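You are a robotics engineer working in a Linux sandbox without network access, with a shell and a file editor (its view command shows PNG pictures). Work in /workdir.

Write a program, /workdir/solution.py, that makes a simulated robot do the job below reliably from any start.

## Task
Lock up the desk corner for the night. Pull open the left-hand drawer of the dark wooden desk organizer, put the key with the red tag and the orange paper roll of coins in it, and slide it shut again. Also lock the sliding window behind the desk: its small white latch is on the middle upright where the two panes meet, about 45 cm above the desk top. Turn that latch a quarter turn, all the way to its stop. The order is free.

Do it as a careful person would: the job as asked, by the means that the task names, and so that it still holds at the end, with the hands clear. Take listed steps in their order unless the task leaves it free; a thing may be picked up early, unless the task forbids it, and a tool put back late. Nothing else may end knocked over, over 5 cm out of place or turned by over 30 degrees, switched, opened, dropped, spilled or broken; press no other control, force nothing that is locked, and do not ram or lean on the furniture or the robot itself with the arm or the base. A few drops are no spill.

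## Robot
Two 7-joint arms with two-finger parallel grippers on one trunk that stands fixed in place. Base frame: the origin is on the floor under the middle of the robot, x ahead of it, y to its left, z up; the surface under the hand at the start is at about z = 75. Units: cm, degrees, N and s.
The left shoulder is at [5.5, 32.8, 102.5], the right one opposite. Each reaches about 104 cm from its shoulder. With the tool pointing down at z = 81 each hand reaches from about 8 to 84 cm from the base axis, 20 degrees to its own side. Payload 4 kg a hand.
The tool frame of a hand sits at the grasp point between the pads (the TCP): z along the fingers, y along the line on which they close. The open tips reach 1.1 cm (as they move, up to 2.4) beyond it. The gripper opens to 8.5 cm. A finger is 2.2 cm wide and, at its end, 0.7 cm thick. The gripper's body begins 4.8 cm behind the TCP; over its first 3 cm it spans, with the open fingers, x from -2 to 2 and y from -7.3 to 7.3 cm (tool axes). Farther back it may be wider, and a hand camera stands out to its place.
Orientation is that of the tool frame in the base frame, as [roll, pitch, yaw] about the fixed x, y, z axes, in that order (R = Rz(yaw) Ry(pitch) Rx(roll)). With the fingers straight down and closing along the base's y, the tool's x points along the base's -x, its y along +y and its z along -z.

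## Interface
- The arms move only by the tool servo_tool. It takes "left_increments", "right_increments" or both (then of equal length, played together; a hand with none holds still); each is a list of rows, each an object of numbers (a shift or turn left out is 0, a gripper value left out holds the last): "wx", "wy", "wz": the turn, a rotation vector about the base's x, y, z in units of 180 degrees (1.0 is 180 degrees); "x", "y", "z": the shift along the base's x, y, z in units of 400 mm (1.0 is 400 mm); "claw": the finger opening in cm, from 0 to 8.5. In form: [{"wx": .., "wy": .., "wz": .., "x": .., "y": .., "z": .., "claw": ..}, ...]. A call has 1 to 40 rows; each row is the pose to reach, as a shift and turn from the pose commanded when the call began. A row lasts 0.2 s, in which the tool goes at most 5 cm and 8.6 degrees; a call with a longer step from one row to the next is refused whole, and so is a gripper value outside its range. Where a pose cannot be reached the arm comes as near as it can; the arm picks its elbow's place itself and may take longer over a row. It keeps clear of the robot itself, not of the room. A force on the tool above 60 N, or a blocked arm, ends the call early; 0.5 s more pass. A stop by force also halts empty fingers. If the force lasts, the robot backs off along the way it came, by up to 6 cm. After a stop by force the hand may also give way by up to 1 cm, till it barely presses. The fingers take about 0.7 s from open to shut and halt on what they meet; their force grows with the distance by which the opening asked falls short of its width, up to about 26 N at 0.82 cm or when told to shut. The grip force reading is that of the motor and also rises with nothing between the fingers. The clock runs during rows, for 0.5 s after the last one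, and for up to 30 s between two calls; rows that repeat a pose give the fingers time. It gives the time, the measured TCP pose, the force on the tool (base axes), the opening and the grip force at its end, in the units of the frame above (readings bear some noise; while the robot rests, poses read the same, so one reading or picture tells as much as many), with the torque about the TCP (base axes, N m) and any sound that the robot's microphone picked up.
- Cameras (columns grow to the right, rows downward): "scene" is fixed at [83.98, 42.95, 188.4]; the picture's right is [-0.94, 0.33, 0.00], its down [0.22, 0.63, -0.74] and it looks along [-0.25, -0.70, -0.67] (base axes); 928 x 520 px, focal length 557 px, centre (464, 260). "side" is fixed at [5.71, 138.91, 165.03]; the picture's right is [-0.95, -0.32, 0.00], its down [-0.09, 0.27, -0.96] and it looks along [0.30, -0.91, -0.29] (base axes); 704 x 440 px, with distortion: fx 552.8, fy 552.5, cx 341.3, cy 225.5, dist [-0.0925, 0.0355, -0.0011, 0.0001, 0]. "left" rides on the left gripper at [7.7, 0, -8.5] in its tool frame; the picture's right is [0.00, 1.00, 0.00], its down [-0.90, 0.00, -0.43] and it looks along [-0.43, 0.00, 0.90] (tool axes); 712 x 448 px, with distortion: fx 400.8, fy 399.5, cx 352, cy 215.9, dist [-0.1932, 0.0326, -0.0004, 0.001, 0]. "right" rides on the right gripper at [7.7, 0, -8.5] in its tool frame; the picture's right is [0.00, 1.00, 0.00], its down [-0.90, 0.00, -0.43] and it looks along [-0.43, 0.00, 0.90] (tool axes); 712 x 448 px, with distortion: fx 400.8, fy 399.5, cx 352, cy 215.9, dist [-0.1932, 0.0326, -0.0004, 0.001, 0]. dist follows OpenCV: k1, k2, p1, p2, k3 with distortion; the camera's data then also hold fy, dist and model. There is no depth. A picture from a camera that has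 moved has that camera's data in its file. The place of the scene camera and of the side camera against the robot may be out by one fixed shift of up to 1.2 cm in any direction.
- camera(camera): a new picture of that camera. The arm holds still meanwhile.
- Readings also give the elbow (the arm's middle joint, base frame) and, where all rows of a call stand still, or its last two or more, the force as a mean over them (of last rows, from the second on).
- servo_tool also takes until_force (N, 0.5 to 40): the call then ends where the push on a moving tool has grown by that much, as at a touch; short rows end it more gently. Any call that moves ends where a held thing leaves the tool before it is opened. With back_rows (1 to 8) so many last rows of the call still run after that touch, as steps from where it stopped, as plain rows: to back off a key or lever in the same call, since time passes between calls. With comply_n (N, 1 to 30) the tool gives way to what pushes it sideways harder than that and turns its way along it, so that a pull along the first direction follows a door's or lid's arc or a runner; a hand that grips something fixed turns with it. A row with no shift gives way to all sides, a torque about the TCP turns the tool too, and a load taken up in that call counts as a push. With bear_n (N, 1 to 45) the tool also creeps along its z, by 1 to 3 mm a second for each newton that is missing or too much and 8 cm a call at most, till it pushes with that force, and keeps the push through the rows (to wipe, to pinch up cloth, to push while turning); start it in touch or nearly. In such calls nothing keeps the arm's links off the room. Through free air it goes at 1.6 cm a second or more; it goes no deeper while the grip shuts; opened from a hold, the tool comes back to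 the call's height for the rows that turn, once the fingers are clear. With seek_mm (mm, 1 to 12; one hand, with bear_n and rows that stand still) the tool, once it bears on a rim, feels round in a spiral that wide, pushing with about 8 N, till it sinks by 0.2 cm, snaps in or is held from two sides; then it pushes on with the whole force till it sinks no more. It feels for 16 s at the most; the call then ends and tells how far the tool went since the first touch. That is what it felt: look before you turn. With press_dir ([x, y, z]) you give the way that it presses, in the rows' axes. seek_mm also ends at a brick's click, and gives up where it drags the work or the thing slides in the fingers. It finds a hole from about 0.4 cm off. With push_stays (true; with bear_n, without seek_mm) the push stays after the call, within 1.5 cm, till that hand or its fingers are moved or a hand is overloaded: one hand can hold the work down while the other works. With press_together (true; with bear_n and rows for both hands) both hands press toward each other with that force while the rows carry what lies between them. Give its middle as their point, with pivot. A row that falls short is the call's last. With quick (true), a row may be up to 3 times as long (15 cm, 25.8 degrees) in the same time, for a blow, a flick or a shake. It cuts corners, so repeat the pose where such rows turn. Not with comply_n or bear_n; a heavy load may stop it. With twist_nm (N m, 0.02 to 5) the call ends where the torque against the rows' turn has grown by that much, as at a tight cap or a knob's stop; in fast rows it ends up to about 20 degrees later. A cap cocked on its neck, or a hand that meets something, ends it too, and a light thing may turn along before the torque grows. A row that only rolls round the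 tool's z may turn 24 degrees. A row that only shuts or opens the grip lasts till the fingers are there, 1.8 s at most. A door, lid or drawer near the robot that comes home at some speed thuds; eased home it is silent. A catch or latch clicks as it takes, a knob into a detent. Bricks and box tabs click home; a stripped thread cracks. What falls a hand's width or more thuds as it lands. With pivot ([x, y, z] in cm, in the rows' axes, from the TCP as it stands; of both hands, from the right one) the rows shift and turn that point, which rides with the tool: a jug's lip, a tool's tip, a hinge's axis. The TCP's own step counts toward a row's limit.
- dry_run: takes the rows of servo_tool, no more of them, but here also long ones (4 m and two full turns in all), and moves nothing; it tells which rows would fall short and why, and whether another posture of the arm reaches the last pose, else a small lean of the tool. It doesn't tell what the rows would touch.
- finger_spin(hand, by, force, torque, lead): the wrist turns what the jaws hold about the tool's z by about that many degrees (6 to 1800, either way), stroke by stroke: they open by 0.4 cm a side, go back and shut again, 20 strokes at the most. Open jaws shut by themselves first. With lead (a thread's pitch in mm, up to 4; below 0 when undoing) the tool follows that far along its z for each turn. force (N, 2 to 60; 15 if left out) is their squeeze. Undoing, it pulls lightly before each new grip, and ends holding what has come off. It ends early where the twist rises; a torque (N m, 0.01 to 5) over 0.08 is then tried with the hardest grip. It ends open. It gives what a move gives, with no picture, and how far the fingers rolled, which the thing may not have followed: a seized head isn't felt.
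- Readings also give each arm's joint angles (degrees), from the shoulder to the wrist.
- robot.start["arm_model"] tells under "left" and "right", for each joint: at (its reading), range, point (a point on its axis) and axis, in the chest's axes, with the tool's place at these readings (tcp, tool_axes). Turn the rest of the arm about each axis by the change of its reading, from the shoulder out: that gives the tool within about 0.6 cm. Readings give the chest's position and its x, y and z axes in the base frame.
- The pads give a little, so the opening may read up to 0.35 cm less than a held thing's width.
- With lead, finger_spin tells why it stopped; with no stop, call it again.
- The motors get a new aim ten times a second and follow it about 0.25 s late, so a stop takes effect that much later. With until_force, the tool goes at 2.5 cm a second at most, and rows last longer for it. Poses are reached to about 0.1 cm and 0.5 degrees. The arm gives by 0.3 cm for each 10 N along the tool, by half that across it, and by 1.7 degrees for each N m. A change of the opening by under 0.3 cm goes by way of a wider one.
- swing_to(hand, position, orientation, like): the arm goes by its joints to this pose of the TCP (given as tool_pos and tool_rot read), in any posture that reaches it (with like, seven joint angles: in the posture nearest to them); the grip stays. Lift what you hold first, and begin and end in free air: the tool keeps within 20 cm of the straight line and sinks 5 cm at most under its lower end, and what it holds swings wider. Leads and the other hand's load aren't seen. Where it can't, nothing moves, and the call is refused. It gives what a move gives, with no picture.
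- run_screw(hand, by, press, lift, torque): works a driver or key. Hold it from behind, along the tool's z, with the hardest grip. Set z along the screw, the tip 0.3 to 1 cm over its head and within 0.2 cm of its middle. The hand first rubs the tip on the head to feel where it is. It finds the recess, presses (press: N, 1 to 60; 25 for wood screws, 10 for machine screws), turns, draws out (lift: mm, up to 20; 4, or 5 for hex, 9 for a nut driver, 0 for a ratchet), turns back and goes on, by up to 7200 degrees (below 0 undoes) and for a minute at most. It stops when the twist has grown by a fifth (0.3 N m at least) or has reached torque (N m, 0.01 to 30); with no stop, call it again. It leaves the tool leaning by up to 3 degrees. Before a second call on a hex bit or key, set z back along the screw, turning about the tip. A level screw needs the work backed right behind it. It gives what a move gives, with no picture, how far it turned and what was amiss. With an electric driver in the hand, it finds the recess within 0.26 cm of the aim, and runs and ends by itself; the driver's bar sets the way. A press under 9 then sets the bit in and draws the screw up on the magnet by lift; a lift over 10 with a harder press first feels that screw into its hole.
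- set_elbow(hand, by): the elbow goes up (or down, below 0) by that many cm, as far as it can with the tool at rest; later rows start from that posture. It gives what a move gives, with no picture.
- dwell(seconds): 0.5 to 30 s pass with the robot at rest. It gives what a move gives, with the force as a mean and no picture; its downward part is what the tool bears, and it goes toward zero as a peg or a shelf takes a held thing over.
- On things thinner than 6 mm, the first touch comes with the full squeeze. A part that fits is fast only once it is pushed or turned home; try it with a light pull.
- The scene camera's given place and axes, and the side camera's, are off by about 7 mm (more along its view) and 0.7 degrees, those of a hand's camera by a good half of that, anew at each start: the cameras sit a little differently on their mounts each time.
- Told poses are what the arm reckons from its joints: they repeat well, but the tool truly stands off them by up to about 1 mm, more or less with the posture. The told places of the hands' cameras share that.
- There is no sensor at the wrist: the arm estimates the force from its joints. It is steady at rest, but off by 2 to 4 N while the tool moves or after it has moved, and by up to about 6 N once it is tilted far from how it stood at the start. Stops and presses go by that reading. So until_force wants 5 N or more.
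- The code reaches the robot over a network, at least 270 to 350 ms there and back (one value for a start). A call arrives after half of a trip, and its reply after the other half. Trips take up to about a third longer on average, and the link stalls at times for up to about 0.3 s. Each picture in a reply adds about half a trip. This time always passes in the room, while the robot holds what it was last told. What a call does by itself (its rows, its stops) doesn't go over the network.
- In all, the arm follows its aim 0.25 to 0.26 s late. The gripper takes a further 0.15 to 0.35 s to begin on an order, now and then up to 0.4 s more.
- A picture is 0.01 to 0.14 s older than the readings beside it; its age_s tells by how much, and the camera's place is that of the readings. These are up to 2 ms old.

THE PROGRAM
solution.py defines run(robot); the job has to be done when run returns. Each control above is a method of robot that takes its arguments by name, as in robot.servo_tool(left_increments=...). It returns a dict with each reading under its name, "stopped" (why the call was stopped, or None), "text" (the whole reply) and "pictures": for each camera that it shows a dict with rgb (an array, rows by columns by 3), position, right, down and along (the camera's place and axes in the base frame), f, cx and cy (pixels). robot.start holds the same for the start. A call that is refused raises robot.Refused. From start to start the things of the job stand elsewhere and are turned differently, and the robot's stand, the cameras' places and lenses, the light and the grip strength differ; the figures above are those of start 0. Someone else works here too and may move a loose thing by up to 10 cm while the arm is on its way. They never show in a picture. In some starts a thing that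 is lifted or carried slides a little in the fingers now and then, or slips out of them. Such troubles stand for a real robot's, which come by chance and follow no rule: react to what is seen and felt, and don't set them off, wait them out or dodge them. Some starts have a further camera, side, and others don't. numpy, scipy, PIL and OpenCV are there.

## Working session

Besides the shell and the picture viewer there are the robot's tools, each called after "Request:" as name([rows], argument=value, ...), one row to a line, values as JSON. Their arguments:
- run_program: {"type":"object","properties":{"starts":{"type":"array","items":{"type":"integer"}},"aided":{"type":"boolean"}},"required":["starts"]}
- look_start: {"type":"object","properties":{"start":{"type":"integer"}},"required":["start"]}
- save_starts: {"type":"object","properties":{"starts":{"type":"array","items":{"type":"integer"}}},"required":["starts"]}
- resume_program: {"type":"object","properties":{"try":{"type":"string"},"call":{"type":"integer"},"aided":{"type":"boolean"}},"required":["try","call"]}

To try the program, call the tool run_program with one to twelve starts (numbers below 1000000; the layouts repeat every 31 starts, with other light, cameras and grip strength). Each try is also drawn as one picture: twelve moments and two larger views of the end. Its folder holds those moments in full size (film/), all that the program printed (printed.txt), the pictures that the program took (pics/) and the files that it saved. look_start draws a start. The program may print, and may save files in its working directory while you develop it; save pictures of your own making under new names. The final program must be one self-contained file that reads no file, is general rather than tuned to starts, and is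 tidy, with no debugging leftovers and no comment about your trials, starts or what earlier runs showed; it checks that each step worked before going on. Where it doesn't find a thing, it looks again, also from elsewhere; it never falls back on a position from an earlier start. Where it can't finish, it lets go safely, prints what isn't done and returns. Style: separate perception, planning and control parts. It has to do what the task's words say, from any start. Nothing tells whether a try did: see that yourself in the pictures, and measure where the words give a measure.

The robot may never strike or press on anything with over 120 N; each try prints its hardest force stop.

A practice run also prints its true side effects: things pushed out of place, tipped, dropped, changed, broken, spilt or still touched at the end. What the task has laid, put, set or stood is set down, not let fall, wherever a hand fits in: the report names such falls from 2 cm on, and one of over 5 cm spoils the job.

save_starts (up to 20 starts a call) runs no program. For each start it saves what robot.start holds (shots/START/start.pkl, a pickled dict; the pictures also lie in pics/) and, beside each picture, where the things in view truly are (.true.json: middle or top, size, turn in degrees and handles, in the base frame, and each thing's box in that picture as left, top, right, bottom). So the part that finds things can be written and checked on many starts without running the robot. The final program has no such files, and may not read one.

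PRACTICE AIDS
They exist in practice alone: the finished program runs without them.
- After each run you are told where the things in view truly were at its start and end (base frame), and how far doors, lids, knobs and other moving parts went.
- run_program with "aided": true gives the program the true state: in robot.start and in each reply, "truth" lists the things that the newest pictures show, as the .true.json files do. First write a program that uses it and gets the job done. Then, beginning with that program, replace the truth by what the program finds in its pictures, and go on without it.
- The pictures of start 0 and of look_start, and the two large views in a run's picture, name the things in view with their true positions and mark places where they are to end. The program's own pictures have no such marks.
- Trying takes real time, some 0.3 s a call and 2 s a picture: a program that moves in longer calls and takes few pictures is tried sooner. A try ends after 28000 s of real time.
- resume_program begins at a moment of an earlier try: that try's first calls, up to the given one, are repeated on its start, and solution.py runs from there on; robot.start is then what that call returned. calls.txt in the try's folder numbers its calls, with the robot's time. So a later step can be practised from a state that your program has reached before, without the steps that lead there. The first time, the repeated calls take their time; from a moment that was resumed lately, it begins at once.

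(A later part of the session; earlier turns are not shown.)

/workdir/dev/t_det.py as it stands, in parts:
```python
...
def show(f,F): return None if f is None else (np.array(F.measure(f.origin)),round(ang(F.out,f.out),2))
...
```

Request:
run_program(starts=[2,5,6,7], aided=true)

```text
start 2: the program ran to its end; ended at 232 s after 103 calls; force stops 0; side effects: none; picture: runs/017_start2/film.png
truly, at the start (base frame, cm): stamp drawer middle [71.0, -17.6, 78.2], slid to 0.0 (shut 0.0, open 11.0); ignition key middle [78.6, -11.9, 84.4], turned -45.0 degrees; coin roll middle [62.6, -22.7, 85.2], turned -79.0 degrees; window latch middle [89.9, -74.0, 121.9], turned to 90.0 degrees (shut 0.0, open 90.0); glasses case lid middle [51.7, -34.2, 87.0], turned to -0.0 degrees (shut 0.0, open 100.0); glasses case middle [51.7, -34.2, 85.0], turned -133.0 degrees; knitted hat middle [57.3, -50.5, 87.6]; clip drawer middle [49.3, -38.2, 78.2], slid to 0.0 (shut 0.0, open 11.0); pencil middle [43.2, -60.9, 85.3], turned -128.0 degrees; pen middle [40.5, -62.8, 84.9], turned -152.0 degrees; pen middle [41.6, -63.7, 85.0], turned -91.0 degrees; desk organizer middle [62.4, -30.3, 79.8], turned -137.0 degrees; pencil cup middle [41.9, -62.0, 82.9], turned -135.0 degrees; tall carton front flap middle [43.2, -72.9, 96.0], turned to 172.0 degrees (shut -88.0, open 175.0); staple remover middle [30.7, -59.9, 80.0], turned 155.0 degrees; composition book middle [34.6, -59.4, 77.0], turned -136.0 degrees
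truly, at the end (base frame, cm): stamp drawer middle [71.0, -17.6, 78.2], slid to 0.0 (shut 0.0, open 11.0); ignition key middle [76.9, -14.0, 77.0], turned -137.0 degrees; coin roll middle [67.0, -22.6, 77.8], turned -47.0 degrees; window latch middle [89.1, -74.8, 121.0], turned to -0.0 degrees (shut 0.0, open 90.0); berry box rear flap middle [98.1, -43.1, 107.6], turned to -0.0 degrees (shut -88.0, open 175.0); tall carton wall-side flap middle [54.3, -73.0, 101.0], turned to 2.0 degrees (shut -88.0, open 175.0); tied cable bundle middle [87.2, -40.0, 98.9], turned -83.0 degrees; floppy disk middle [65.1, -73.3, 91.4], turned -141.0 degrees; tall carton rear flap middle [54.1, -83.8, 101.0], turned to 3.0 degrees (shut -88.0, open 175.0); sliding window middle [109.5, -57.5, 143.9], slid to -0.0 (shut 0.0, open 45.0); diskette stand middle [65.2, -73.4, 89.5], turned -141.0 degrees; berry box middle [91.2, -36.1, 97.8], turned -136.0 degrees; knitted hat middle [57.3, -50.5, 87.6]; old modem middle [95.8, -31.5, 97.4], turned -131.0 degrees; tall carton front flap middle [43.2, -72.9, 96.0], turned to 172.0 degrees (shut -88.0, open 175.0)
truly, parts that move: stamp drawer slides from 0 (shut) to 110 (open) mm: 0 at the start, 0 to 108.6 on the way, 0 at the end; window latch turns from 0 (shut) to 90 (open) degrees: 90 at the start, -0 to 90 on the way, -0 at the end; glasses case lid turns from 0 (shut) to 100 (open) degrees: -0 at the start, -0 to -0 on the way, -0 at the end; clip drawer slides from 0 (shut) to 110 (open) mm: 0 at the start, 0 to 0 on the way, 0 at the end; tall carton front flap turns from -88 (shut) to 175 (open) degrees: 172 at the start, 172 to 172 on the way, 172 at the end; writing board slides from 0 (shut) to 300 (open) mm: 0 at the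 start, 0 to 0 on the way, 0 at the end; berry box wall-side flap turns from -88 (shut) to 175 (open) degrees: 22 at the start, 22 to 22 on the way, 22 at the end; berry box rear flap turns from -88 (shut) to 175 (open) degrees: -0 at the start, -0 to -0 on the way, -0 at the end
93 -52.81 121.16] w 8.53 F [-1.0, 1.8, -1.2] q [ 14  54  62  70 -59  -9  12] ez 127 
83 PIC right lock/look
    centre_on_upright (array([ -0.2 ,  -0.29, 122.12]), -0.5)
84 servo lock/go t198 r [ 25.5  -53.45 122.16] w 2.97 F [-1.6, 1.7, -2.4] q [  1  46  32  67 -67 -24 -48] ez 131 
85 PIC right lock/look
    find_paddle (array([ -0.2 ,  -0.29, 122.12]), -0.5)
86 servo lock/go t200 r [ 25.43 -55.4  122.02] w 2.97 F [-1.7, 0.8, -1.1] q [ -1  48  32  62 -73 -21 -43] ez 130 
87 servo lock/feel t205 r [ 25.46 -58.86 122.16] w 2.97 F [-0.8, 1.6, -2.4] q [ -5  53  30  52 -84 -19 -31] ez 128 stopped in row 20 (right hand): TOUCH
88 servo lock t206 r [ 25.44 -57.8  122.14] w 2.97 F [-1.2, 0.2, -2.6] q [ -4  51  31  56 -80 -19 -36] ez 128 
89 servo lock/grip t208 r [ 25.51 -57.83 122.02] w 1.0 F [-2.2, 0.8, -1.1] q [ -4  51  31  55 -81 -19 -35] ez 129 
90 servo lock/turn t211 r [ 25.56 -57.83 121.77] w 1.0 F [-1.8, -0.5, -1.9] q [ -3  52  34  56 -80 -18 -17] ez 128 
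91 servo lock/turn t213 r [ 25.68 -57.82 121.58] w 1.0 F [-4.7, -1.1, -2.6] q [ -2  52  36  56 -83 -17   5] ez 128 
92 servo lock/turn t215 r [ 25.86 -57.84 121.41] w 1.0 F [-4.1, 0.1, -4.5] q [ -1  53  39  57 -82 -16  22] ez 128 
93 servo lock/turn t218 r [ 26.11 -57.83 121.36] w 1.0 F [-3.8, -1.2, -4.8] q [  0  53  43  57 -82 -14  41] ez 127 
94 servo lock/turn t219 r [ 26.13 -57.82 121.36] w 1.0 F [-3.9, -0.4, -4.5] q [  0  53  43  57 -83 -14  45] ez 127 
95 servo lock/turn t220 r [ 26.16 -57.83 121.36] w 1.0 F [-2.8, -2.2, -4.6] q [  0  53  43  57 -83 -14  47] ez 127  heard: click
96 servo lock/turn t221 r [ 26.17 -57.82 121.37] w 1.0 F [-1.7, -2.0, -3.7] q [  1  53  43  57 -83 -14  49] ez 127 
97 servo lock/turn t222 r [ 26.17 -57.82 121.39] w 1.11 F [-2.6, -1.5, -4.0] q [  1  54  44  57 -84 -14  51] ez 127 
98 servo lock/turn t223 r [ 26.17 -57.82 121.41] w 1.19 F [-3.9, -0.7, -4.5] q [  1  54  44  57 -83 -14  53] ez 127 
99 servo lock/let_go/grip t226 r [ 26.08 -57.8  121.48] w 2.97 F [-1.8, 1.4, -1.2] q [  1  54  44  57 -82 -14  53] ez 127 
100 servo lock/let_go t228 r [ 26.16 -52.76 121.58] w 2.97 F [-0.7, 0.6, -0.9] q [  6  48  43  70 -65 -19  38] ez 131 
101 servo lock/go t229 r [ 25.9  -52.88 121.04] w 8.53 F [-1.9, 1.5, -1.7] q [  6  48  41  70 -65 -20  34] ez 130 
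102 PIC right lock/look
    find_paddle None
103 servo lock t232 r [ 26.19 -38.86 125.13] w 8.53 F [-1.2, 1.6, -1.9] q [ 23  31  43  92 -64 -31  37] ez 138 
The key and the coins are in the shut drawer, and the window is locked.

start 5: the program ran to its end; ended at 242 s after 120 calls; force stops 0; side effects: none; picture: runs/017_start5/film.png
truly, at the start (base frame, cm): stamp drawer middle [67.5, -21.1, 78.2], slid to 0.0 (shut 0.0, open 11.0); ignition key middle [75.0, -15.5, 84.4], turned -45.0 degrees; coin roll middle [62.0, -28.1, 85.2], turned 38.0 degrees; window latch middle [86.4, -77.6, 121.9], turned to 90.0 degrees (shut 0.0, open 90.0); glasses case lid middle [48.1, -37.8, 87.0], turned to -0.0 degrees (shut 0.0, open 100.0); glasses case middle [48.1, -37.8, 85.0], turned -133.0 degrees; knitted hat middle [53.8, -54.0, 87.6]; clip drawer middle [45.7, -41.8, 78.2], slid to 0.0 (shut 0.0, open 11.0); desk organizer middle [58.8, -33.8, 79.8], turned -137.0 degrees; pencil middle [39.6, -64.4, 85.3], turned -128.0 degrees; pen middle [37.0, -66.3, 84.9], turned -152.0 degrees; pen middle [38.1, -67.3, 85.0], turned -91.0 degrees; pencil cup middle [38.4, -65.5, 82.9], turned -135.0 degrees
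truly, at the end (base frame, cm): stamp drawer middle [67.5, -21.1, 78.2], slid to 0.0 (shut 0.0, open 11.0); ignition key middle [73.6, -17.9, 77.0], turned -138.0 degrees; coin roll middle [66.0, -23.8, 77.8], turned 134.0 degrees; window latch middle [85.6, -78.4, 121.0], turned to -0.0 degrees (shut 0.0, open 90.0); tall carton wall-side flap middle [50.7, -76.6, 101.0], turned to 2.0 degrees (shut -88.0, open 175.0); berry box rear flap middle [94.5, -46.7, 107.6], turned to -0.0 degrees (shut -88.0, open 175.0); tied cable bundle middle [83.6, -43.5, 98.9], turned -83.0 degrees; floppy disk middle [61.6, -76.8, 91.4], turned -141.0 degrees; tall carton rear flap middle [50.6, -87.4, 101.0], turned to 3.0 degrees (shut -88.0, open 175.0); sliding window middle [105.9, -61.0, 143.9], slid to -0.0 (shut 0.0, open 45.0); diskette stand middle [61.7, -76.9, 89.5], turned -141.0 degrees; berry box middle [87.7, -39.6, 97.8], turned -136.0 degrees; knitted hat middle [53.8, -54.0, 87.6]; tall carton front flap middle [39.6, -76.4, 96.0], turned to 172.0 degrees (shut -88.0, open 175.0); old modem middle [92.3, -35.0, 97.4], turned -131.0 degrees
truly, parts that move: stamp drawer slides from 0 (shut) to 110 (open) mm: 0 at the start, 0 to 109 on the way, 0 at the end; window latch turns from 0 (shut) to 90 (open) degrees: 90 at the start, -0 to 90 on the way, -0 at the end; glasses case lid turns from 0 (shut) to 100 (open) degrees: -0 at the start, -0 to -0 on the way, -0 at the end; clip drawer slides from 0 (shut) to 110 (open) mm: 0 at the start, 0 to 0 on the way, 0 at the end; writing board slides from 0 (shut) to 300 (open) mm: 0 at the start, 0 to 0 on the way, 0 at the end; berry box wall-side flap turns from -88 (shut) to 175 (open) degrees: 22 at the start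, 22 to 22 on the way, 22 at the end; berry box rear flap turns from -88 (shut) to 175 (open) degrees: -0 at the start, -0 to -0 on the way, -0 at the end; sliding window slides from 0 (shut) to 450 (open) mm: 0 at the start, 0 to 0 on the way, -0 at the end
ray([ -0.32,   0.25, 122.1 ]), 0.0)
100 servo lock/go t208 r [ 25.48 -52.85 122.18] w 3.03 F [1.1, -0.3, 2.5] q [-10  40  16  74 -51 -29 -54] ez 134 
101 PIC right lock/look
    find_paddle (array([ -0.32,   0.25, 122.08]), 0.0)
102 servo lock/go t210 r [ 25.45 -54.89 121.9 ] w 3.03 F [1.2, -0.5, 2.2] q [-10  43  17  70 -54 -27 -52] ez 133 
103 servo lock/go t212 r [ 25.43 -54.85 122.01] w 3.03 F [1.6, -0.8, 1.6] q [-11  43  17  70 -53 -27 -53] ez 133 
104 servo lock/feel t217 r [ 25.43 -58.94 122.18] w 3.03 F [-0.7, 1.3, 2.5] q [-13  48  19  60 -60 -22 -46] ez 131 stopped in row 23 (right hand): TOUCH
105 servo lock t218 r [ 25.35 -57.87 122.06] w 3.03 F [1.5, -0.9, 3.3] q [-12  46  18  62 -58 -23 -48] ez 131 
106 servo lock/grip t220 r [ 25.36 -57.84 121.98] w 0.99 F [1.1, -1.2, 3.2] q [-12  46  19  62 -58 -23 -48] ez 131 
107 servo lock/turn t222 r [ 25.42 -57.87 121.72] w 0.99 F [0.8, 0.7, 3.9] q [ -9  47  26  63 -58 -20 -32] ez 131 
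108 servo lock/turn t224 r [ 25.55 -57.86 121.5 ] w 0.99 F [0.7, 1.8, 2.6] q [ -5  48  34  63 -57 -17 -18] ez 130 
109 servo lock/turn t226 r [ 25.75 -57.87 121.35] w 0.99 F [-2.0, 0.3, 1.7] q [ -2  50  42  64 -54 -14  -6] ez 129 
110 servo lock/turn t228 r [ 26.   -57.89 121.26] w 0.99 F [0.2, -0.3, 0.7] q [  0  52  48  64 -46 -11   4] ez 128 
111 servo lock/turn t229 r [ 26.03 -57.89 121.26] w 0.99 F [0.4, -0.1, -0.5] q [  0  52  49  64 -46 -11   5] ez 128 
112 servo lock/turn t230 r [ 26.06 -57.89 121.26] w 0.99 F [0.4, -0.2, -0.2] q [  1  52  50  64 -45 -10   6] ez 128  heard: click
113 servo lock/turn t231 r [ 26.07 -57.89 121.26] w 0.99 F [-1.0, -0.6, -0.1] q [  1  52  51  64 -45 -10   6] ez 128 
114 servo lock/turn t232 r [ 26.07 -57.89 121.28] w 1.08 F [-0.9, -0.5, -0.8] q [  1  52  51  64 -44 -10   7] ez 128 
115 servo lock/turn t233 r [ 26.07 -57.89 121.3 ] w 1.17 F [-0.5, -0.4, -1.2] q [  1  52  52  64 -43 -10   8] ez 128 
116 servo lock/let_go/grip t235 r [ 26.02 -57.85 121.37] w 3.0 F [3.5, -0.7, 3.4] q [  1  52  51  64 -42 -10   8] ez 128 
117 servo lock/let_go t238 r [ 26.07 -52.3  121.58] w 3.0 F [1.4, -0.2, 1.5] q [  7  46  50  78 -38 -18   9] ez 131 
118 servo lock/go t239 r [ 26.16 -52.31 121.11] w 8.52 F [1.7, -0.8, 0.7] q [  6  45  47  78 -39 -19   6] ez 132 
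119 PIC right lock/look
    find_paddle None
120 servo lock t242 r [ 26.5  -38.32 125.04] w 8.52 F [2.4, 0.3, 2.6] q [ 28  30  57 100 -44 -26  15] ez 139 
Not finished: the roll of coins is not in the drawer (the roll of coins is not to be seen).

start 6: the program ran to its end; ended at 208 s after 95 calls; force stops 0; side effects: none; picture: runs/017_start6/film.png
truly, at the start (base frame, cm): stamp drawer middle [27.8, -67.7, 78.2], slid to 0.0 (shut 0.0, open 11.0); ignition key middle [37.1, -69.0, 84.4], turned -90.0 degrees; coin roll middle [25.4, -69.5, 85.2], turned 151.0 degrees; window latch middle [1.2, -120.9, 121.9], turned to 90.0 degrees (shut 0.0, open 90.0); reading lamp head middle [40.2, 45.7, 125.9], turned to -0.0 degrees (shut -25.0, open 40.0); glasses case lid middle [2.3, -65.7, 87.0], turned to -0.0 degrees (shut 0.0, open 100.0); glasses case middle [2.3, -65.7, 85.0], turned -178.0 degrees; desk organizer middle [12.7, -70.5, 79.8], turned 178.0 degrees; tied cable bundle middle [23.4, -94.9, 98.9], turned -128.0 degrees; berry box middle [29.0, -95.0, 97.8], turned 179.0 degrees; knitted hat middle [-5.2, -81.2, 87.6]; old modem middle [35.5, -95.0, 97.4], turned -176.0 degrees; clip drawer middle [-2.2, -66.9, 78.2], slid to 0.0 (shut 0.0, open 11.0); plastic document sleeve middle [29.5, -95.5, 90.1], turned -177.0 degrees; berry box wall-side flap middle [43.2, -95.2, 109.3], turned to 22.0 degrees (shut -88.0, open 175.0); berry box rear flap middle [28.8, -104.8, 107.6], turned to -0.0 degrees (shut -88.0, open 175.0)
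truly, at the end (base frame, cm): stamp drawer middle [27.8, -67.7, 78.2], slid to 0.0 (shut 0.0, open 11.0); ignition key middle [27.7, -69.7, 77.0], turned -2.0 degrees; coin roll middle [34.2, -68.8, 77.8], turned -91.0 degrees; window latch middle [0.1, -120.9, 121.0], turned to -0.0 degrees (shut 0.0, open 90.0); reading lamp head middle [40.2, 45.7, 125.9], turned to -0.0 degrees (shut -25.0, open 40.0); berry box rear flap middle [28.8, -104.8, 107.6], turned to -0.0 degrees (shut -88.0, open 175.0); tall carton wall-side flap middle [-23.3, -95.0, 101.0], turned to 2.0 degrees (shut -88.0, open 175.0); tied cable bundle middle [23.4, -94.9, 98.9], turned -128.0 degrees; floppy disk middle [-15.8, -102.9, 91.4], turned 174.0 degrees; tall carton rear flap middle [-31.0, -102.5, 101.0], turned to 3.0 degrees (shut -88.0, open 175.0); sliding window middle [26.8, -123.1, 143.9], slid to -0.0 (shut 0.0, open 45.0); diskette stand middle [-15.8, -103.0, 89.5], turned 174.0 degrees; berry box middle [29.0, -95.0, 97.8], turned 179.0 degrees; knitted hat middle [-5.2, -81.2, 87.6]; tall carton front flap middle [-31.0, -87.0, 96.0], turned to 172.0 degrees (shut -88.0, open 175.0); old modem middle [35.5, -95.0, 97.4], turned -176.0 degrees
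truly, parts that move: stamp drawer slides from 0 (shut) to 110 (open) mm: 0 at the start, 0 to 109.1 on the way, 0 at the end; window latch turns from 0 (shut) to 90 (open) degrees: 90 at the start, -0 to 90 on the way, -0 at the end; reading lamp head turns from -25 (shut) to 40 (open) degrees: -0 at the start, -0 to -0 on the way, -0 at the end; glasses case lid turns from 0 (shut) to 100 (open) degrees: -0 at the start, -0 to -0 on the way, -0 at the end; clip drawer slides from 0 (shut) to 110 (open) mm: 0 at the start, 0 to 0 on the way, 0 at the end; berry box wall-side flap turns from -88 (shut) to 175 (open) degrees: 22 at the start, 22 to 22 on the way, 22 at the end; berry box rear flap turns from -88 (shut) to 175 (open) degrees: -0 at the start, -0 to -0 on the way, -0 at the end; sliding window slides from 0 (shut) to 450 (open) mm: 0 at the start, 0 to 0 on the way, -0 at the end
3   -5   89   10  -32   -6] ez 138 
75 PIC right lock/look
    centre_on_upright (array([ -0.19,  -0.2 , 122.04]), -0.0)
76 servo lock/go t174 r [ 25.51 -53.3  121.96] w 2.97 F [-2.2, 0.4, -2.5] q [-119   39  -40   86   -6  -30  -61] ez 135 
77 PIC right lock/look
    find_paddle (array([ -0.19,  -0.2 , 122.04]), -0.0)
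78 servo lock/go t176 r [ 25.34 -55.4  121.97] w 2.97 F [-3.3, -0.7, -2.3] q [-117   41  -38   82   -7  -28  -60] ez 135 
79 servo lock/feel t181 r [ 25.11 -58.92 122.03] w 2.97 F [-2.3, 0.4, -1.7] q [-113   45  -36   73   -8  -24  -58] ez 133 stopped in row 21 (right hand): TOUCH
80 servo lock t182 r [ 25.25 -57.86 122.09] w 2.97 F [-2.0, -2.0, -0.5] q [-114   44  -36   76   -8  -25  -59] ez 133 
81 servo lock/grip t184 r [ 25.24 -57.85 121.95] w 1.01 F [-2.0, -0.2, -1.2] q [-115   44  -36   76   -7  -26  -59] ez 133 
82 servo lock/turn t187 r [ 25.28 -57.86 121.71] w 1.01 F [0.8, 2.2, -2.8] q [-111   42  -28   76   -2  -25  -49] ez 134 
83 servo lock/turn t189 r [ 25.42 -57.86 121.49] w 1.01 F [-2.8, 1.6, -5.0] q [-107   40  -20   76    3  -24  -38] ez 135 
84 servo lock/turn t191 r [ 25.63 -57.86 121.34] w 1.01 F [-3.4, 3.0, -5.8] q [-102   39  -12   77    8  -25  -26] ez 135 
85 servo lock/turn t194 r [ 25.89 -57.89 121.28] w 1.01 F [-5.1, 3.9, -4.5] q [-98  39  -3  77  12 -25 -15] ez 135 
86 servo lock/turn t195 r [ 25.91 -57.89 121.28] w 1.01 F [-4.5, 1.9, -5.5] q [-97  39  -2  77  12 -25 -13] ez 135 
87 servo lock/turn t196 r [ 25.94 -57.87 121.28] w 1.01 F [-2.9, 4.1, -4.6] q [-97  39  -2  77  13 -26 -12] ez 135  heard: click
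88 servo lock/turn t197 r [ 25.96 -57.87 121.28] w 1.01 F [-3.2, 2.6, -6.0] q [-97  39  -1  77  14 -26 -11] ez 135 
89 servo lock/turn t198 r [ 25.95 -57.87 121.31] w 1.12 F [-4.4, 1.7, -5.1] q [-96  39   0  77  14 -26 -10] ez 135 
90 servo lock/turn t199 r [ 25.95 -57.88 121.33] w 1.2 F [-4.0, 1.7, -5.4] q [-95  39   1  77  14 -26  -8] ez 135 
91 servo lock/let_go/grip t202 r [ 25.98 -57.88 121.02] w 3.0 F [-1.0, 1.3, 1.3] q [-96  39   1  77  16 -27  -8] ez 135 
92 servo lock/let_go t204 r [ 25.99 -52.73 121.51] w 3.0 F [-1.0, -0.2, -1.2] q [-96  32   2  89  15 -32  -7] ez 138 
93 servo lock/go t206 r [ 25.94 -52.78 121.07] w 8.51 F [0.1, 0.5, 0.3] q [-96  33   0  89  12 -33 -10] ez 138 
94 PIC right lock/look
    find_paddle None
95 servo lock t208 r [ 26.3  -38.74 125.08] w 8.51 F [-2.0, 0.0, -1.3] q [-98  14   1 112  15 -37 -12] ez 143 
The key and the coins are in the shut drawer, and the window is locked.

start 7: the program ran to its end; ended at 209 s after 97 calls; force stops 0; side effects: none; picture: runs/017_start7/film.png
truly, at the start (base frame, cm): stamp drawer middle [67.5, -21.1, 78.2], slid to 0.0 (shut 0.0, open 11.0); ignition key middle [75.0, -15.5, 84.4], turned -45.0 degrees; coin roll middle [66.0, -21.9, 85.2], turned -59.0 degrees; window latch middle [86.4, -77.6, 121.9], turned to 90.0 degrees (shut 0.0, open 90.0); glasses case lid middle [48.1, -37.8, 87.0], turned to -0.0 degrees (shut 0.0, open 100.0); glasses case middle [48.1, -37.8, 85.0], turned -133.0 degrees; knitted hat middle [53.8, -54.0, 87.6]; clip drawer middle [45.7, -41.8, 78.2], slid to 0.0 (shut 0.0, open 11.0); desk organizer middle [58.8, -33.8, 79.8], turned -137.0 degrees; pencil middle [39.6, -64.4, 85.3], turned -128.0 degrees; pen middle [37.0,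 -66.3, 84.9], turned -152.0 degrees; pen middle [38.1, -67.3, 85.0], turned -91.0 degrees; pencil cup middle [38.4, -65.5, 82.9], turned -135.0 degrees
truly, at the end (base frame, cm): stamp drawer middle [67.5, -21.1, 78.2], slid to -0.0 (shut 0.0, open 11.0); ignition key middle [72.6, -19.1, 77.0], turned 45.0 degrees; coin roll middle [66.7, -22.9, 77.8], turned -47.0 degrees; window latch middle [85.6, -78.4, 121.0], turned to -0.0 degrees (shut 0.0, open 90.0); berry box rear flap middle [94.5, -46.7, 107.6], turned to -0.0 degrees (shut -88.0, open 175.0); tall carton wall-side flap middle [50.7, -76.6, 101.0], turned to 2.0 degrees (shut -88.0, open 175.0); tied cable bundle middle [83.6, -43.5, 98.9], turned -83.0 degrees; floppy disk middle [61.6, -76.8, 91.4], turned -141.0 degrees; tall carton rear flap middle [50.6, -87.4, 101.0], turned to 3.0 degrees (shut -88.0, open 175.0); sliding window middle [105.9, -61.0, 143.9], slid to 0.0 (shut 0.0, open 45.0); diskette stand middle [61.7, -76.9, 89.5], turned -141.0 degrees; berry box middle [87.7, -39.6, 97.8], turned -136.0 degrees; knitted hat middle [53.8, -54.0, 87.6]; tall carton front flap middle [39.6, -76.4, 96.0], turned to 172.0 degrees (shut -88.0, open 175.0); old modem middle [92.3, -35.0, 97.4], turned -131.0 degrees
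truly, parts that move: stamp drawer slides from 0 (shut) to 110 (open) mm: 0 at the start, 0 to 108.6 on the way, -0 at the end; window latch turns from 0 (shut) to 90 (open) degrees: 90 at the start, -0 to 90 on the way, -0 at the end; glasses case lid turns from 0 (shut) to 100 (open) degrees: -0 at the start, -0 to -0 on the way, -0 at the end; clip drawer slides from 0 (shut) to 110 (open) mm: 0 at the start, 0 to 0 on the way, 0 at the end; writing board slides from 0 (shut) to 300 (open) mm: 0 at the start, 0 to 0 on the way, 0 at the end; berry box wall-side flap turns from -88 (shut) to 175 (open) degrees: 22 at the start, 22 to 22 on the way, 22 at the end; berry box rear flap turns from -88 (shut) to 175 (open) degrees: -0 at the start, -0 to -0 on the way, -0 at the end; sliding window slides from 0 (shut) to 450 (open) mm: 0 at the start, 0 to 0 on the way, 0 at the end
)
76 servo lock/go t174 r [ 26.15 -52.75 121.04] w 8.48 F [0.9, 1.4, -0.3] q [  7  47  51  77 -38 -17   1] ez 131 
77 PIC right lock/look
    centre_on_upright (array([  0.04,  -0.3 , 122.08]), -0.5)
78 servo lock/go t178 r [ 25.83 -53.51 122.09] w 2.95 F [0.2, 1.9, 0.5] q [ -9  41  19  73 -52 -28 -54] ez 134 
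79 PIC right lock/look
    find_paddle (array([  0.04,  -0.3 , 121.94]), -0.5)
80 servo lock/go t180 r [ 25.72 -55.43 122.04] w 2.95 F [0.4, 1.5, -0.6] q [-10  43  20  69 -56 -25 -51] ez 133 
81 servo lock/feel t185 r [ 25.68 -58.92 121.89] w 2.95 F [-0.5, 2.2, -0.9] q [-12  48  21  60 -61 -21 -47] ez 130 stopped in row 20 (right hand): TOUCH
82 servo lock t186 r [ 25.55 -57.83 121.89] w 2.95 F [1.9, 0.3, -0.4] q [-11  47  21  63 -59 -23 -49] ez 131 
83 servo lock/grip t188 r [ 25.58 -57.84 121.99] w 1.01 F [2.0, 0.9, 0.9] q [-11  47  21  63 -59 -23 -49] ez 131 
84 servo lock/turn t190 r [ 25.63 -57.84 121.76] w 1.01 F [-0.6, 1.7, 0.7] q [ -8  48  28  63 -58 -20 -34] ez 131 
85 servo lock/turn t192 r [ 25.76 -57.85 121.6 ] w 1.01 F [-0.7, 0.4, 0.9] q [ -4  49  36  64 -56 -17 -20] ez 130 
86 servo lock/turn t194 r [ 25.92 -57.84 121.47] w 1.01 F [-0.2, 0.8, -0.1] q [ -2  50  43  64 -52 -14  -9] ez 129 
87 servo lock/turn t196 r [ 26.14 -57.86 121.42] w 1.01 F [0.2, 1.5, 0.2] q [  1  52  50  64 -44 -11   1] ez 128 
88 servo lock/turn t198 r [ 26.16 -57.86 121.41] w 1.01 F [0.1, 0.3, 0.8] q [  1  52  50  64 -44 -11   2] ez 128 
89 servo lock/turn t198 r [ 26.19 -57.86 121.41] w 1.01 F [0.7, 1.8, 0.4] q [  1  52  51  64 -42 -11   3] ez 128  heard: click
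90 servo lock/turn t200 r [ 26.2  -57.85 121.41] w 1.01 F [1.6, 1.7, 0.6] q [  1  52  51  65 -42 -11   3] ez 128 
91 servo lock/turn t200 r [ 26.21 -57.86 121.42] w 1.08 F [0.9, 0.9, 0.7] q [  1  52  52  64 -41 -10   4] ez 128 
92 servo lock/turn t202 r [ 26.21 -57.86 121.44] w 1.21 F [1.4, 1.5, 0.4] q [  1  53  52  65 -40 -10   5] ez 128 
93 servo lock/let_go/grip t203 r [ 26.17 -57.84 121.4 ] w 3.04 F [0.3, 1.9, -0.4] q [  2  53  54  64 -40 -10   6] ez 127 
94 servo lock/let_go t205 r [ 26.26 -52.82 121.41] w 3.04 F [0.3, 0.3, 0.9] q [  8  47  52  77 -36 -16   6] ez 131 
95 servo lock/go t206 r [ 26.3  -52.88 121.07] w 8.51 F [0.2, 0.2, 0.3] q [  6  47  50  77 -38 -18   3] ez 131 
96 PIC right lock/look
    find_paddle None
97 servo lock t209 r [ 26.57 -38.86 125.11] w 8.51 F [0.3, -0.9, 0.1] q [ 29  32  61 100 -43 -24  11] ez 138 
The key and the coins are in the shut drawer, and the window is locked.
```

```bash
cd /workdir && cat > show.sh <<'EOF'
#!/bin/bash
# usage: show.sh rundir  -> the stow part of the log, short
grep -v "^ *$" $1/printed.txt | awk '/stow|lies_inside|sight |in_fingers|Trying|failed|Not fin|REFUSED|hover|take|lay_in/' | grep -v "PIC" | sed -E 's/q \[[^]]*\] ez [0-9]+//; s/servo //; s/array//g' | cut -c1-190
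EOF
chmod +x show.sh; ./show.sh runs/017_start6; echo; ./show.sh runs/017_start7
```

```text
18 stow/lies_inside/go t47 r [  3.    -0.45 102.87] w 8.48 F [-0.5, 2.3, -2.6]  
    sight the roll of coins (([ 2.16, -7.56, 85.25]), 151.38) | true (([ 2.19, -8.01, 85.2 ]), -28.0, 22)
    sight the key (([-10.03,  -7.27,  84.4 ]), 2.0) | true (([-9.31, -7.71, 84.4 ]), 1.0, 0)
20 stow/hover/go t52 r [ 1.98 -7.51 91.6 ] w 8.48 F [-1.1, 2.8, 0.5]  
    sight the roll of coins (([ 1.82, -7.98, 85.25]), 152.07) | true (([ 2.19, -8.01, 85.2 ]), -28.0, 22)
    sight the key (([ 1.95, 14.21, 77.  ]), -165.0) | true (([-9.31, -7.71, 84.4 ]), 1.0, 0)
22 stow/take/go t54 r [ 1.72 -7.89 89.75] w 4.03 F [2.1, 1.0, 0.6]  
23 stow/take/feel t60 r [ 1.67 -7.93 86.23] w 4.03 F [-1.3, 1.8, 0.4]  stopped in row 21 (right hand): TOUCH
24 stow/take t61 r [ 1.67 -7.97 86.67] w 4.03 F [0.3, 0.4, -2.9]  
25 stow/take/grip t62 r [ 1.66 -7.98 86.66] w 2.32 F [1.4, 0.9, -1.6]  
    in_fingers None | true (([-0.33,  0.03,  1.46]), 22)
27 stow/lay_in/trace t66 r [-6.62 -3.84 87.25] w 2.32 F [-2.4, 1.9, -2.3]  
    in_fingers None | true (([-0.4 ,  0.07,  1.55]), 23)
29 stow/lay_in/trace t70 r [-6.45  4.15 82.91] w 2.32 F [0.2, 1.3, -2.6]  
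30 stow/lay_in/feel t73 r [-6.48  4.07 82.89] w 2.32 F [-0.3, 1.3, -2.4]  
31 stow/lay_in/feel t76 r [-6.42  3.84 82.65] w 2.32 F [-0.4, -0.6, -3.9]  
32 stow/lay_in/feel t80 r [-6.47  3.93 79.28] w 2.32 F [-0.5, 2.7, -1.7]  stopped in row 16 (right hand): TOUCH
33 stow/lay_in/grip t82 r [-6.48  3.91 79.31] w 3.64 F [0.9, 2.8, -0.3]  
34 stow/lay_in/go t84 r [-6.42  3.86 93.2 ] w 3.64 F [-0.3, 1.2, -2.0]  
35 stow/lies_inside/go t86 r [  2.9   -0.35 102.8 ] w 8.51 F [1.1, 2.4, -1.0]  
    sight the roll of coins (([-6.72,  3.77, 77.85]), 90.86) | true (([-6.51,  3.34, 77.8 ]), 90.0, 22)
    sight the key (([-10.  ,  -7.25,  84.4 ]), 2.0) | true (([-9.31, -7.71, 84.4 ]), 1.0, 0)
37 stow/lies_inside/go t88 r [  2.94  -0.43 102.95] w 8.51 F [-0.4, 2.1, -1.6]  
    sight the roll of coins (([-6.8 ,  3.74, 77.85]), 89.24) | true (([-6.51,  3.34, 77.8 ]), 90.0, 22)
    sight the key (([-10.03,  -7.3 ,  84.4 ]), 2.0) | true (([-9.31, -7.71, 84.4 ]), 1.0, 0)
39 stow/hover/go t92 r [-10.1   -7.05  91.33] w 8.48 F [-1.1, 3.7, -1.2]  
    sight the roll of coins None | true (([-6.51,  3.34, 77.8 ]), 90.0, 22)
    sight the key (([-10.  ,  -7.58,  84.4 ]), 2.0) | true (([-9.31, -7.71, 84.4 ]), 1.0, 0)
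41 stow/take/go t95 r [-10.12  -7.42  89.51] w 4.37 F [0.0, 1.5, -0.2]  
42 stow/take/feel t100 r [-10.1   -7.39  86.18] w 4.37 F [-0.6, 2.0, 1.3]  stopped in row 20 (right hand): TOUCH
43 stow/take t101 r [-10.13  -7.46  86.49] w 4.37 F [-0.2, 2.4, -1.7]  
44 stow/take/grip t103 r [-10.14  -7.44  86.46] w 2.72 F [-0.2, 1.4, -1.0]  
    in_fingers 0.01661001410539859 | true (([-0.71,  0.03,  2.06]), 0)
46 stow/lay_in/trace t107 r [-0.08 -3.92 86.98] w 2.72 F [-0.9, 2.5, -1.1]  
    in_fingers 0.0964660741006193 | true (([-0.66, -0.  ,  2.08]), 1)
48 stow/lay_in/trace t110 r [ 0.1   4.16 82.64] w 2.72 F [1.5, 2.3, -1.8]  
49 stow/lay_in/feel t114 r [ 0.09  3.88 82.68] w 2.72 F [0.5, 2.0, -0.5]  
50 stow/lay_in/feel t117 r [ 0.02  3.16 82.36] w 2.72 F [-1.0, 1.1, -0.6]  
51 stow/lay_in/feel t121 r [ 0.01  3.14 79.06] w 2.72 F [0.1, 2.8, 1.0]  stopped in row 16 (right hand): TOUCH
52 stow/lay_in/grip t122 r [ 0.01  3.15 79.07] w 4.0 F [-0.7, 2.8, -0.3]  
53 stow/lay_in/go t125 r [ 0.03  3.14 93.  ] w 4.0 F [1.1, 0.7, -2.1]  
54 stow/lies_inside/go t127 r [  2.93  -0.31 102.83] w 8.51 F [0.9, 2.9, -1.2]  
    sight the roll of coins (([-6.81,  3.73, 77.85]), 89.47) | true (([-6.51,  3.34, 77.8 ]), 90.0, 22)
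    sight the key (([-0.04,  3.32, 77.  ]), 88.0) | true (([-0.03,  2.33, 77.  ]), 89.0, 0)

18 stow/lies_inside/go t48 r [  2.98  -0.46 102.82] w 8.48 F [-1.4, 1.4, 0.5]  
    sight the roll of coins (([ 1.86, -5.77, 85.25]), 77.79) | true (([ 2.07, -6.  , 85.2 ]), 78.0, 22)
    sight the key (([-10.13,  -7.33,  84.4 ]), 1.0) | true (([-9.37, -7.51, 84.4 ]), 2.0, 0)
20 stow/hover/go t51 r [ 1.96 -5.74 91.59] w 8.48 F [-1.7, 0.3, 1.0]  
    sight the roll of coins (([ 1.87, -5.83, 85.25]), 77.85) | true (([ 2.07, -6.  , 85.2 ]), 78.0, 22)
    sight the key (([-10.1 ,  -7.58,  84.4 ]), 2.0) | true (([-9.37, -7.51, 84.4 ]), 2.0, 0)
22 stow/take/go t53 r [ 1.77 -5.81 89.8 ] w 3.96 F [-0.9, 0.0, 0.8]  
23 stow/take/feel t58 r [ 1.87 -5.86 86.21] w 4.0 F [-0.4, 1.6, 2.1]  stopped in row 21 (right hand): TOUCH
24 stow/take t59 r [ 1.86 -5.87 86.66] w 3.96 F [0.3, 1.7, 0.6]  
25 stow/take/grip t61 r [ 1.88 -5.86 86.63] w 2.32 F [-1.6, 1.0, 1.0]  
    in_fingers 0.018550560016198057 | true (([-0.21,  0.04,  1.43]), 22)
27 stow/lay_in/trace t65 r [ 1.99 -4.05 87.22] w 2.32 F [-1.4, -0.2, -2.6]  
    in_fingers None | true (([-0.16, -0.03,  1.42]), 22)
29 stow/lay_in/trace t69 r [ 1.99  4.03 82.93] w 2.32 F [-1.3, -0.6, -1.1]  
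30 stow/lay_in/feel t72 r [ 1.98  3.83 82.91] w 2.32 F [-0.8, 1.2, -2.1]  
31 stow/lay_in/feel t75 r [ 1.95  3.72 82.62] w 2.29 F [-0.9, 0.1, -2.3]  
32 stow/lay_in/feel t79 r [ 1.94  3.73 79.33] w 2.29 F [-1.3, 0.9, -1.3]  stopped in row 16 (right hand): TOUCH
33 stow/lay_in/grip t80 r [ 1.93  3.74 79.35] w 3.64 F [-0.8, 0.9, 0.7]  
34 stow/lay_in/go t83 r [ 1.96  3.69 93.19] w 3.64 F [-1.3, -0.5, -0.8]  
35 stow/lies_inside/go t85 r [  3.    -0.37 102.88] w 8.51 F [-2.1, 1.4, -1.4]  
    sight the roll of coins (([ 1.7 ,  3.66, 77.85]), 90.32) | true (([ 1.91,  3.56, 77.8 ]), 90.0, 22)
    sight the key (([-10.14,  -7.34,  84.4 ]), 1.0) | true (([-9.37, -7.51, 84.4 ]), 2.0, 0)
37 stow/lies_inside/go t87 r [  2.98  -0.52 102.86] w 8.51 F [-2.2, 0.8, -0.1]  
    sight the roll of coins (([ 1.65,  3.63, 77.85]), 89.73) | true (([ 1.91,  3.56, 77.8 ]), 90.0, 22)
    sight the key (([-10.12,  -7.43,  84.4 ]), 1.0) | true (([-9.37, -7.51, 84.4 ]), 2.0, 0)
39 stow/hover/go t91 r [-9.55 -7.44 91.54] w 8.51 F [-0.7, 1.2, -0.4]  
    sight the roll of coins None | true (([ 1.91,  3.56, 77.8 ]), 90.0, 22)
    sight the key (([ -5.03, -10.37,  84.4 ]), 2.0) | true (([ -4.09, -10.38,  84.4 ]), 2.0, 0)
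41 stow/hover/go t93 r [ -4.89 -10.48  91.4 ] w 8.51 F [-0.7, 1.0, -0.2]  
    sight the roll of coins None | true (([ 1.91,  3.56, 77.8 ]), 90.0, 22)
    sight the key (([ -4.72, -10.56,  84.4 ]), 2.0) | true (([ -4.09, -10.38,  84.4 ]), 2.0, 0)
43 stow/take/go t95 r [ -4.71 -10.58  89.49] w 4.39 F [-2.0, 1.0, 0.0]  
44 stow/take/feel t100 r [ -4.66 -10.59  86.12] w 4.45 F [-1.2, 0.0, 1.4]  stopped in row 20 (right hand): TOUCH
45 stow/take t101 r [ -4.63 -10.6   86.44] w 4.39 F [-1.1, -0.1, -0.5]  
46 stow/take/grip t103 r [ -4.64 -10.59  86.48] w 2.72 F [-1.2, -0.2, 0.0]  
    in_fingers 0.152993970121309 | true (([-0.6 , -0.05,  2.08]), 0)
48 stow/lay_in/trace t106 r [-5.02 -4.1  86.93] w 2.72 F [-1.2, -0.5, -0.1]  
    in_fingers 0.1545389709313952 | true (([-0.59, -0.05,  2.03]), 1)
50 stow/lay_in/trace t110 r [-4.93  4.05 82.59] w 2.72 F [-1.1, 0.5, 0.2]  
51 stow/lay_in/feel t113 r [-4.91  3.68 82.68] w 2.72 F [-2.1, 1.3, -2.1]  
52 stow/lay_in/feel t116 r [-5.07  2.96 82.39] w 2.72 F [-1.1, 0.7, 0.6]  
53 stow/lay_in/feel t121 r [-5.03  2.92 79.09] w 2.72 F [-2.1, 0.6, 0.3]  stopped in row 17 (right hand): TOUCH
54 stow/lay_in/grip t122 r [-5.02  2.94 79.05] w 4.09 F [-2.3, 0.5, -0.6]  
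55 stow/lay_in/go t125 r [-5.    2.94 92.98] w 4.09 F [-0.9, 0.4, -0.3]  
56 stow/lies_inside/go t127 r [  2.86  -0.31 102.73] w 8.51 F [-1.7, 0.9, 0.2]  
    sight the roll of coins (([ 1.69,  3.69, 77.85]), 90.07) | true (([ 1.91,  3.56, 77.8 ]), 90.0, 22)
    sight the key (([-5.25,  2.98, 77.  ]), 93.0) | true (([-4.99,  2.31, 77.  ]), 92.0, 0)
```

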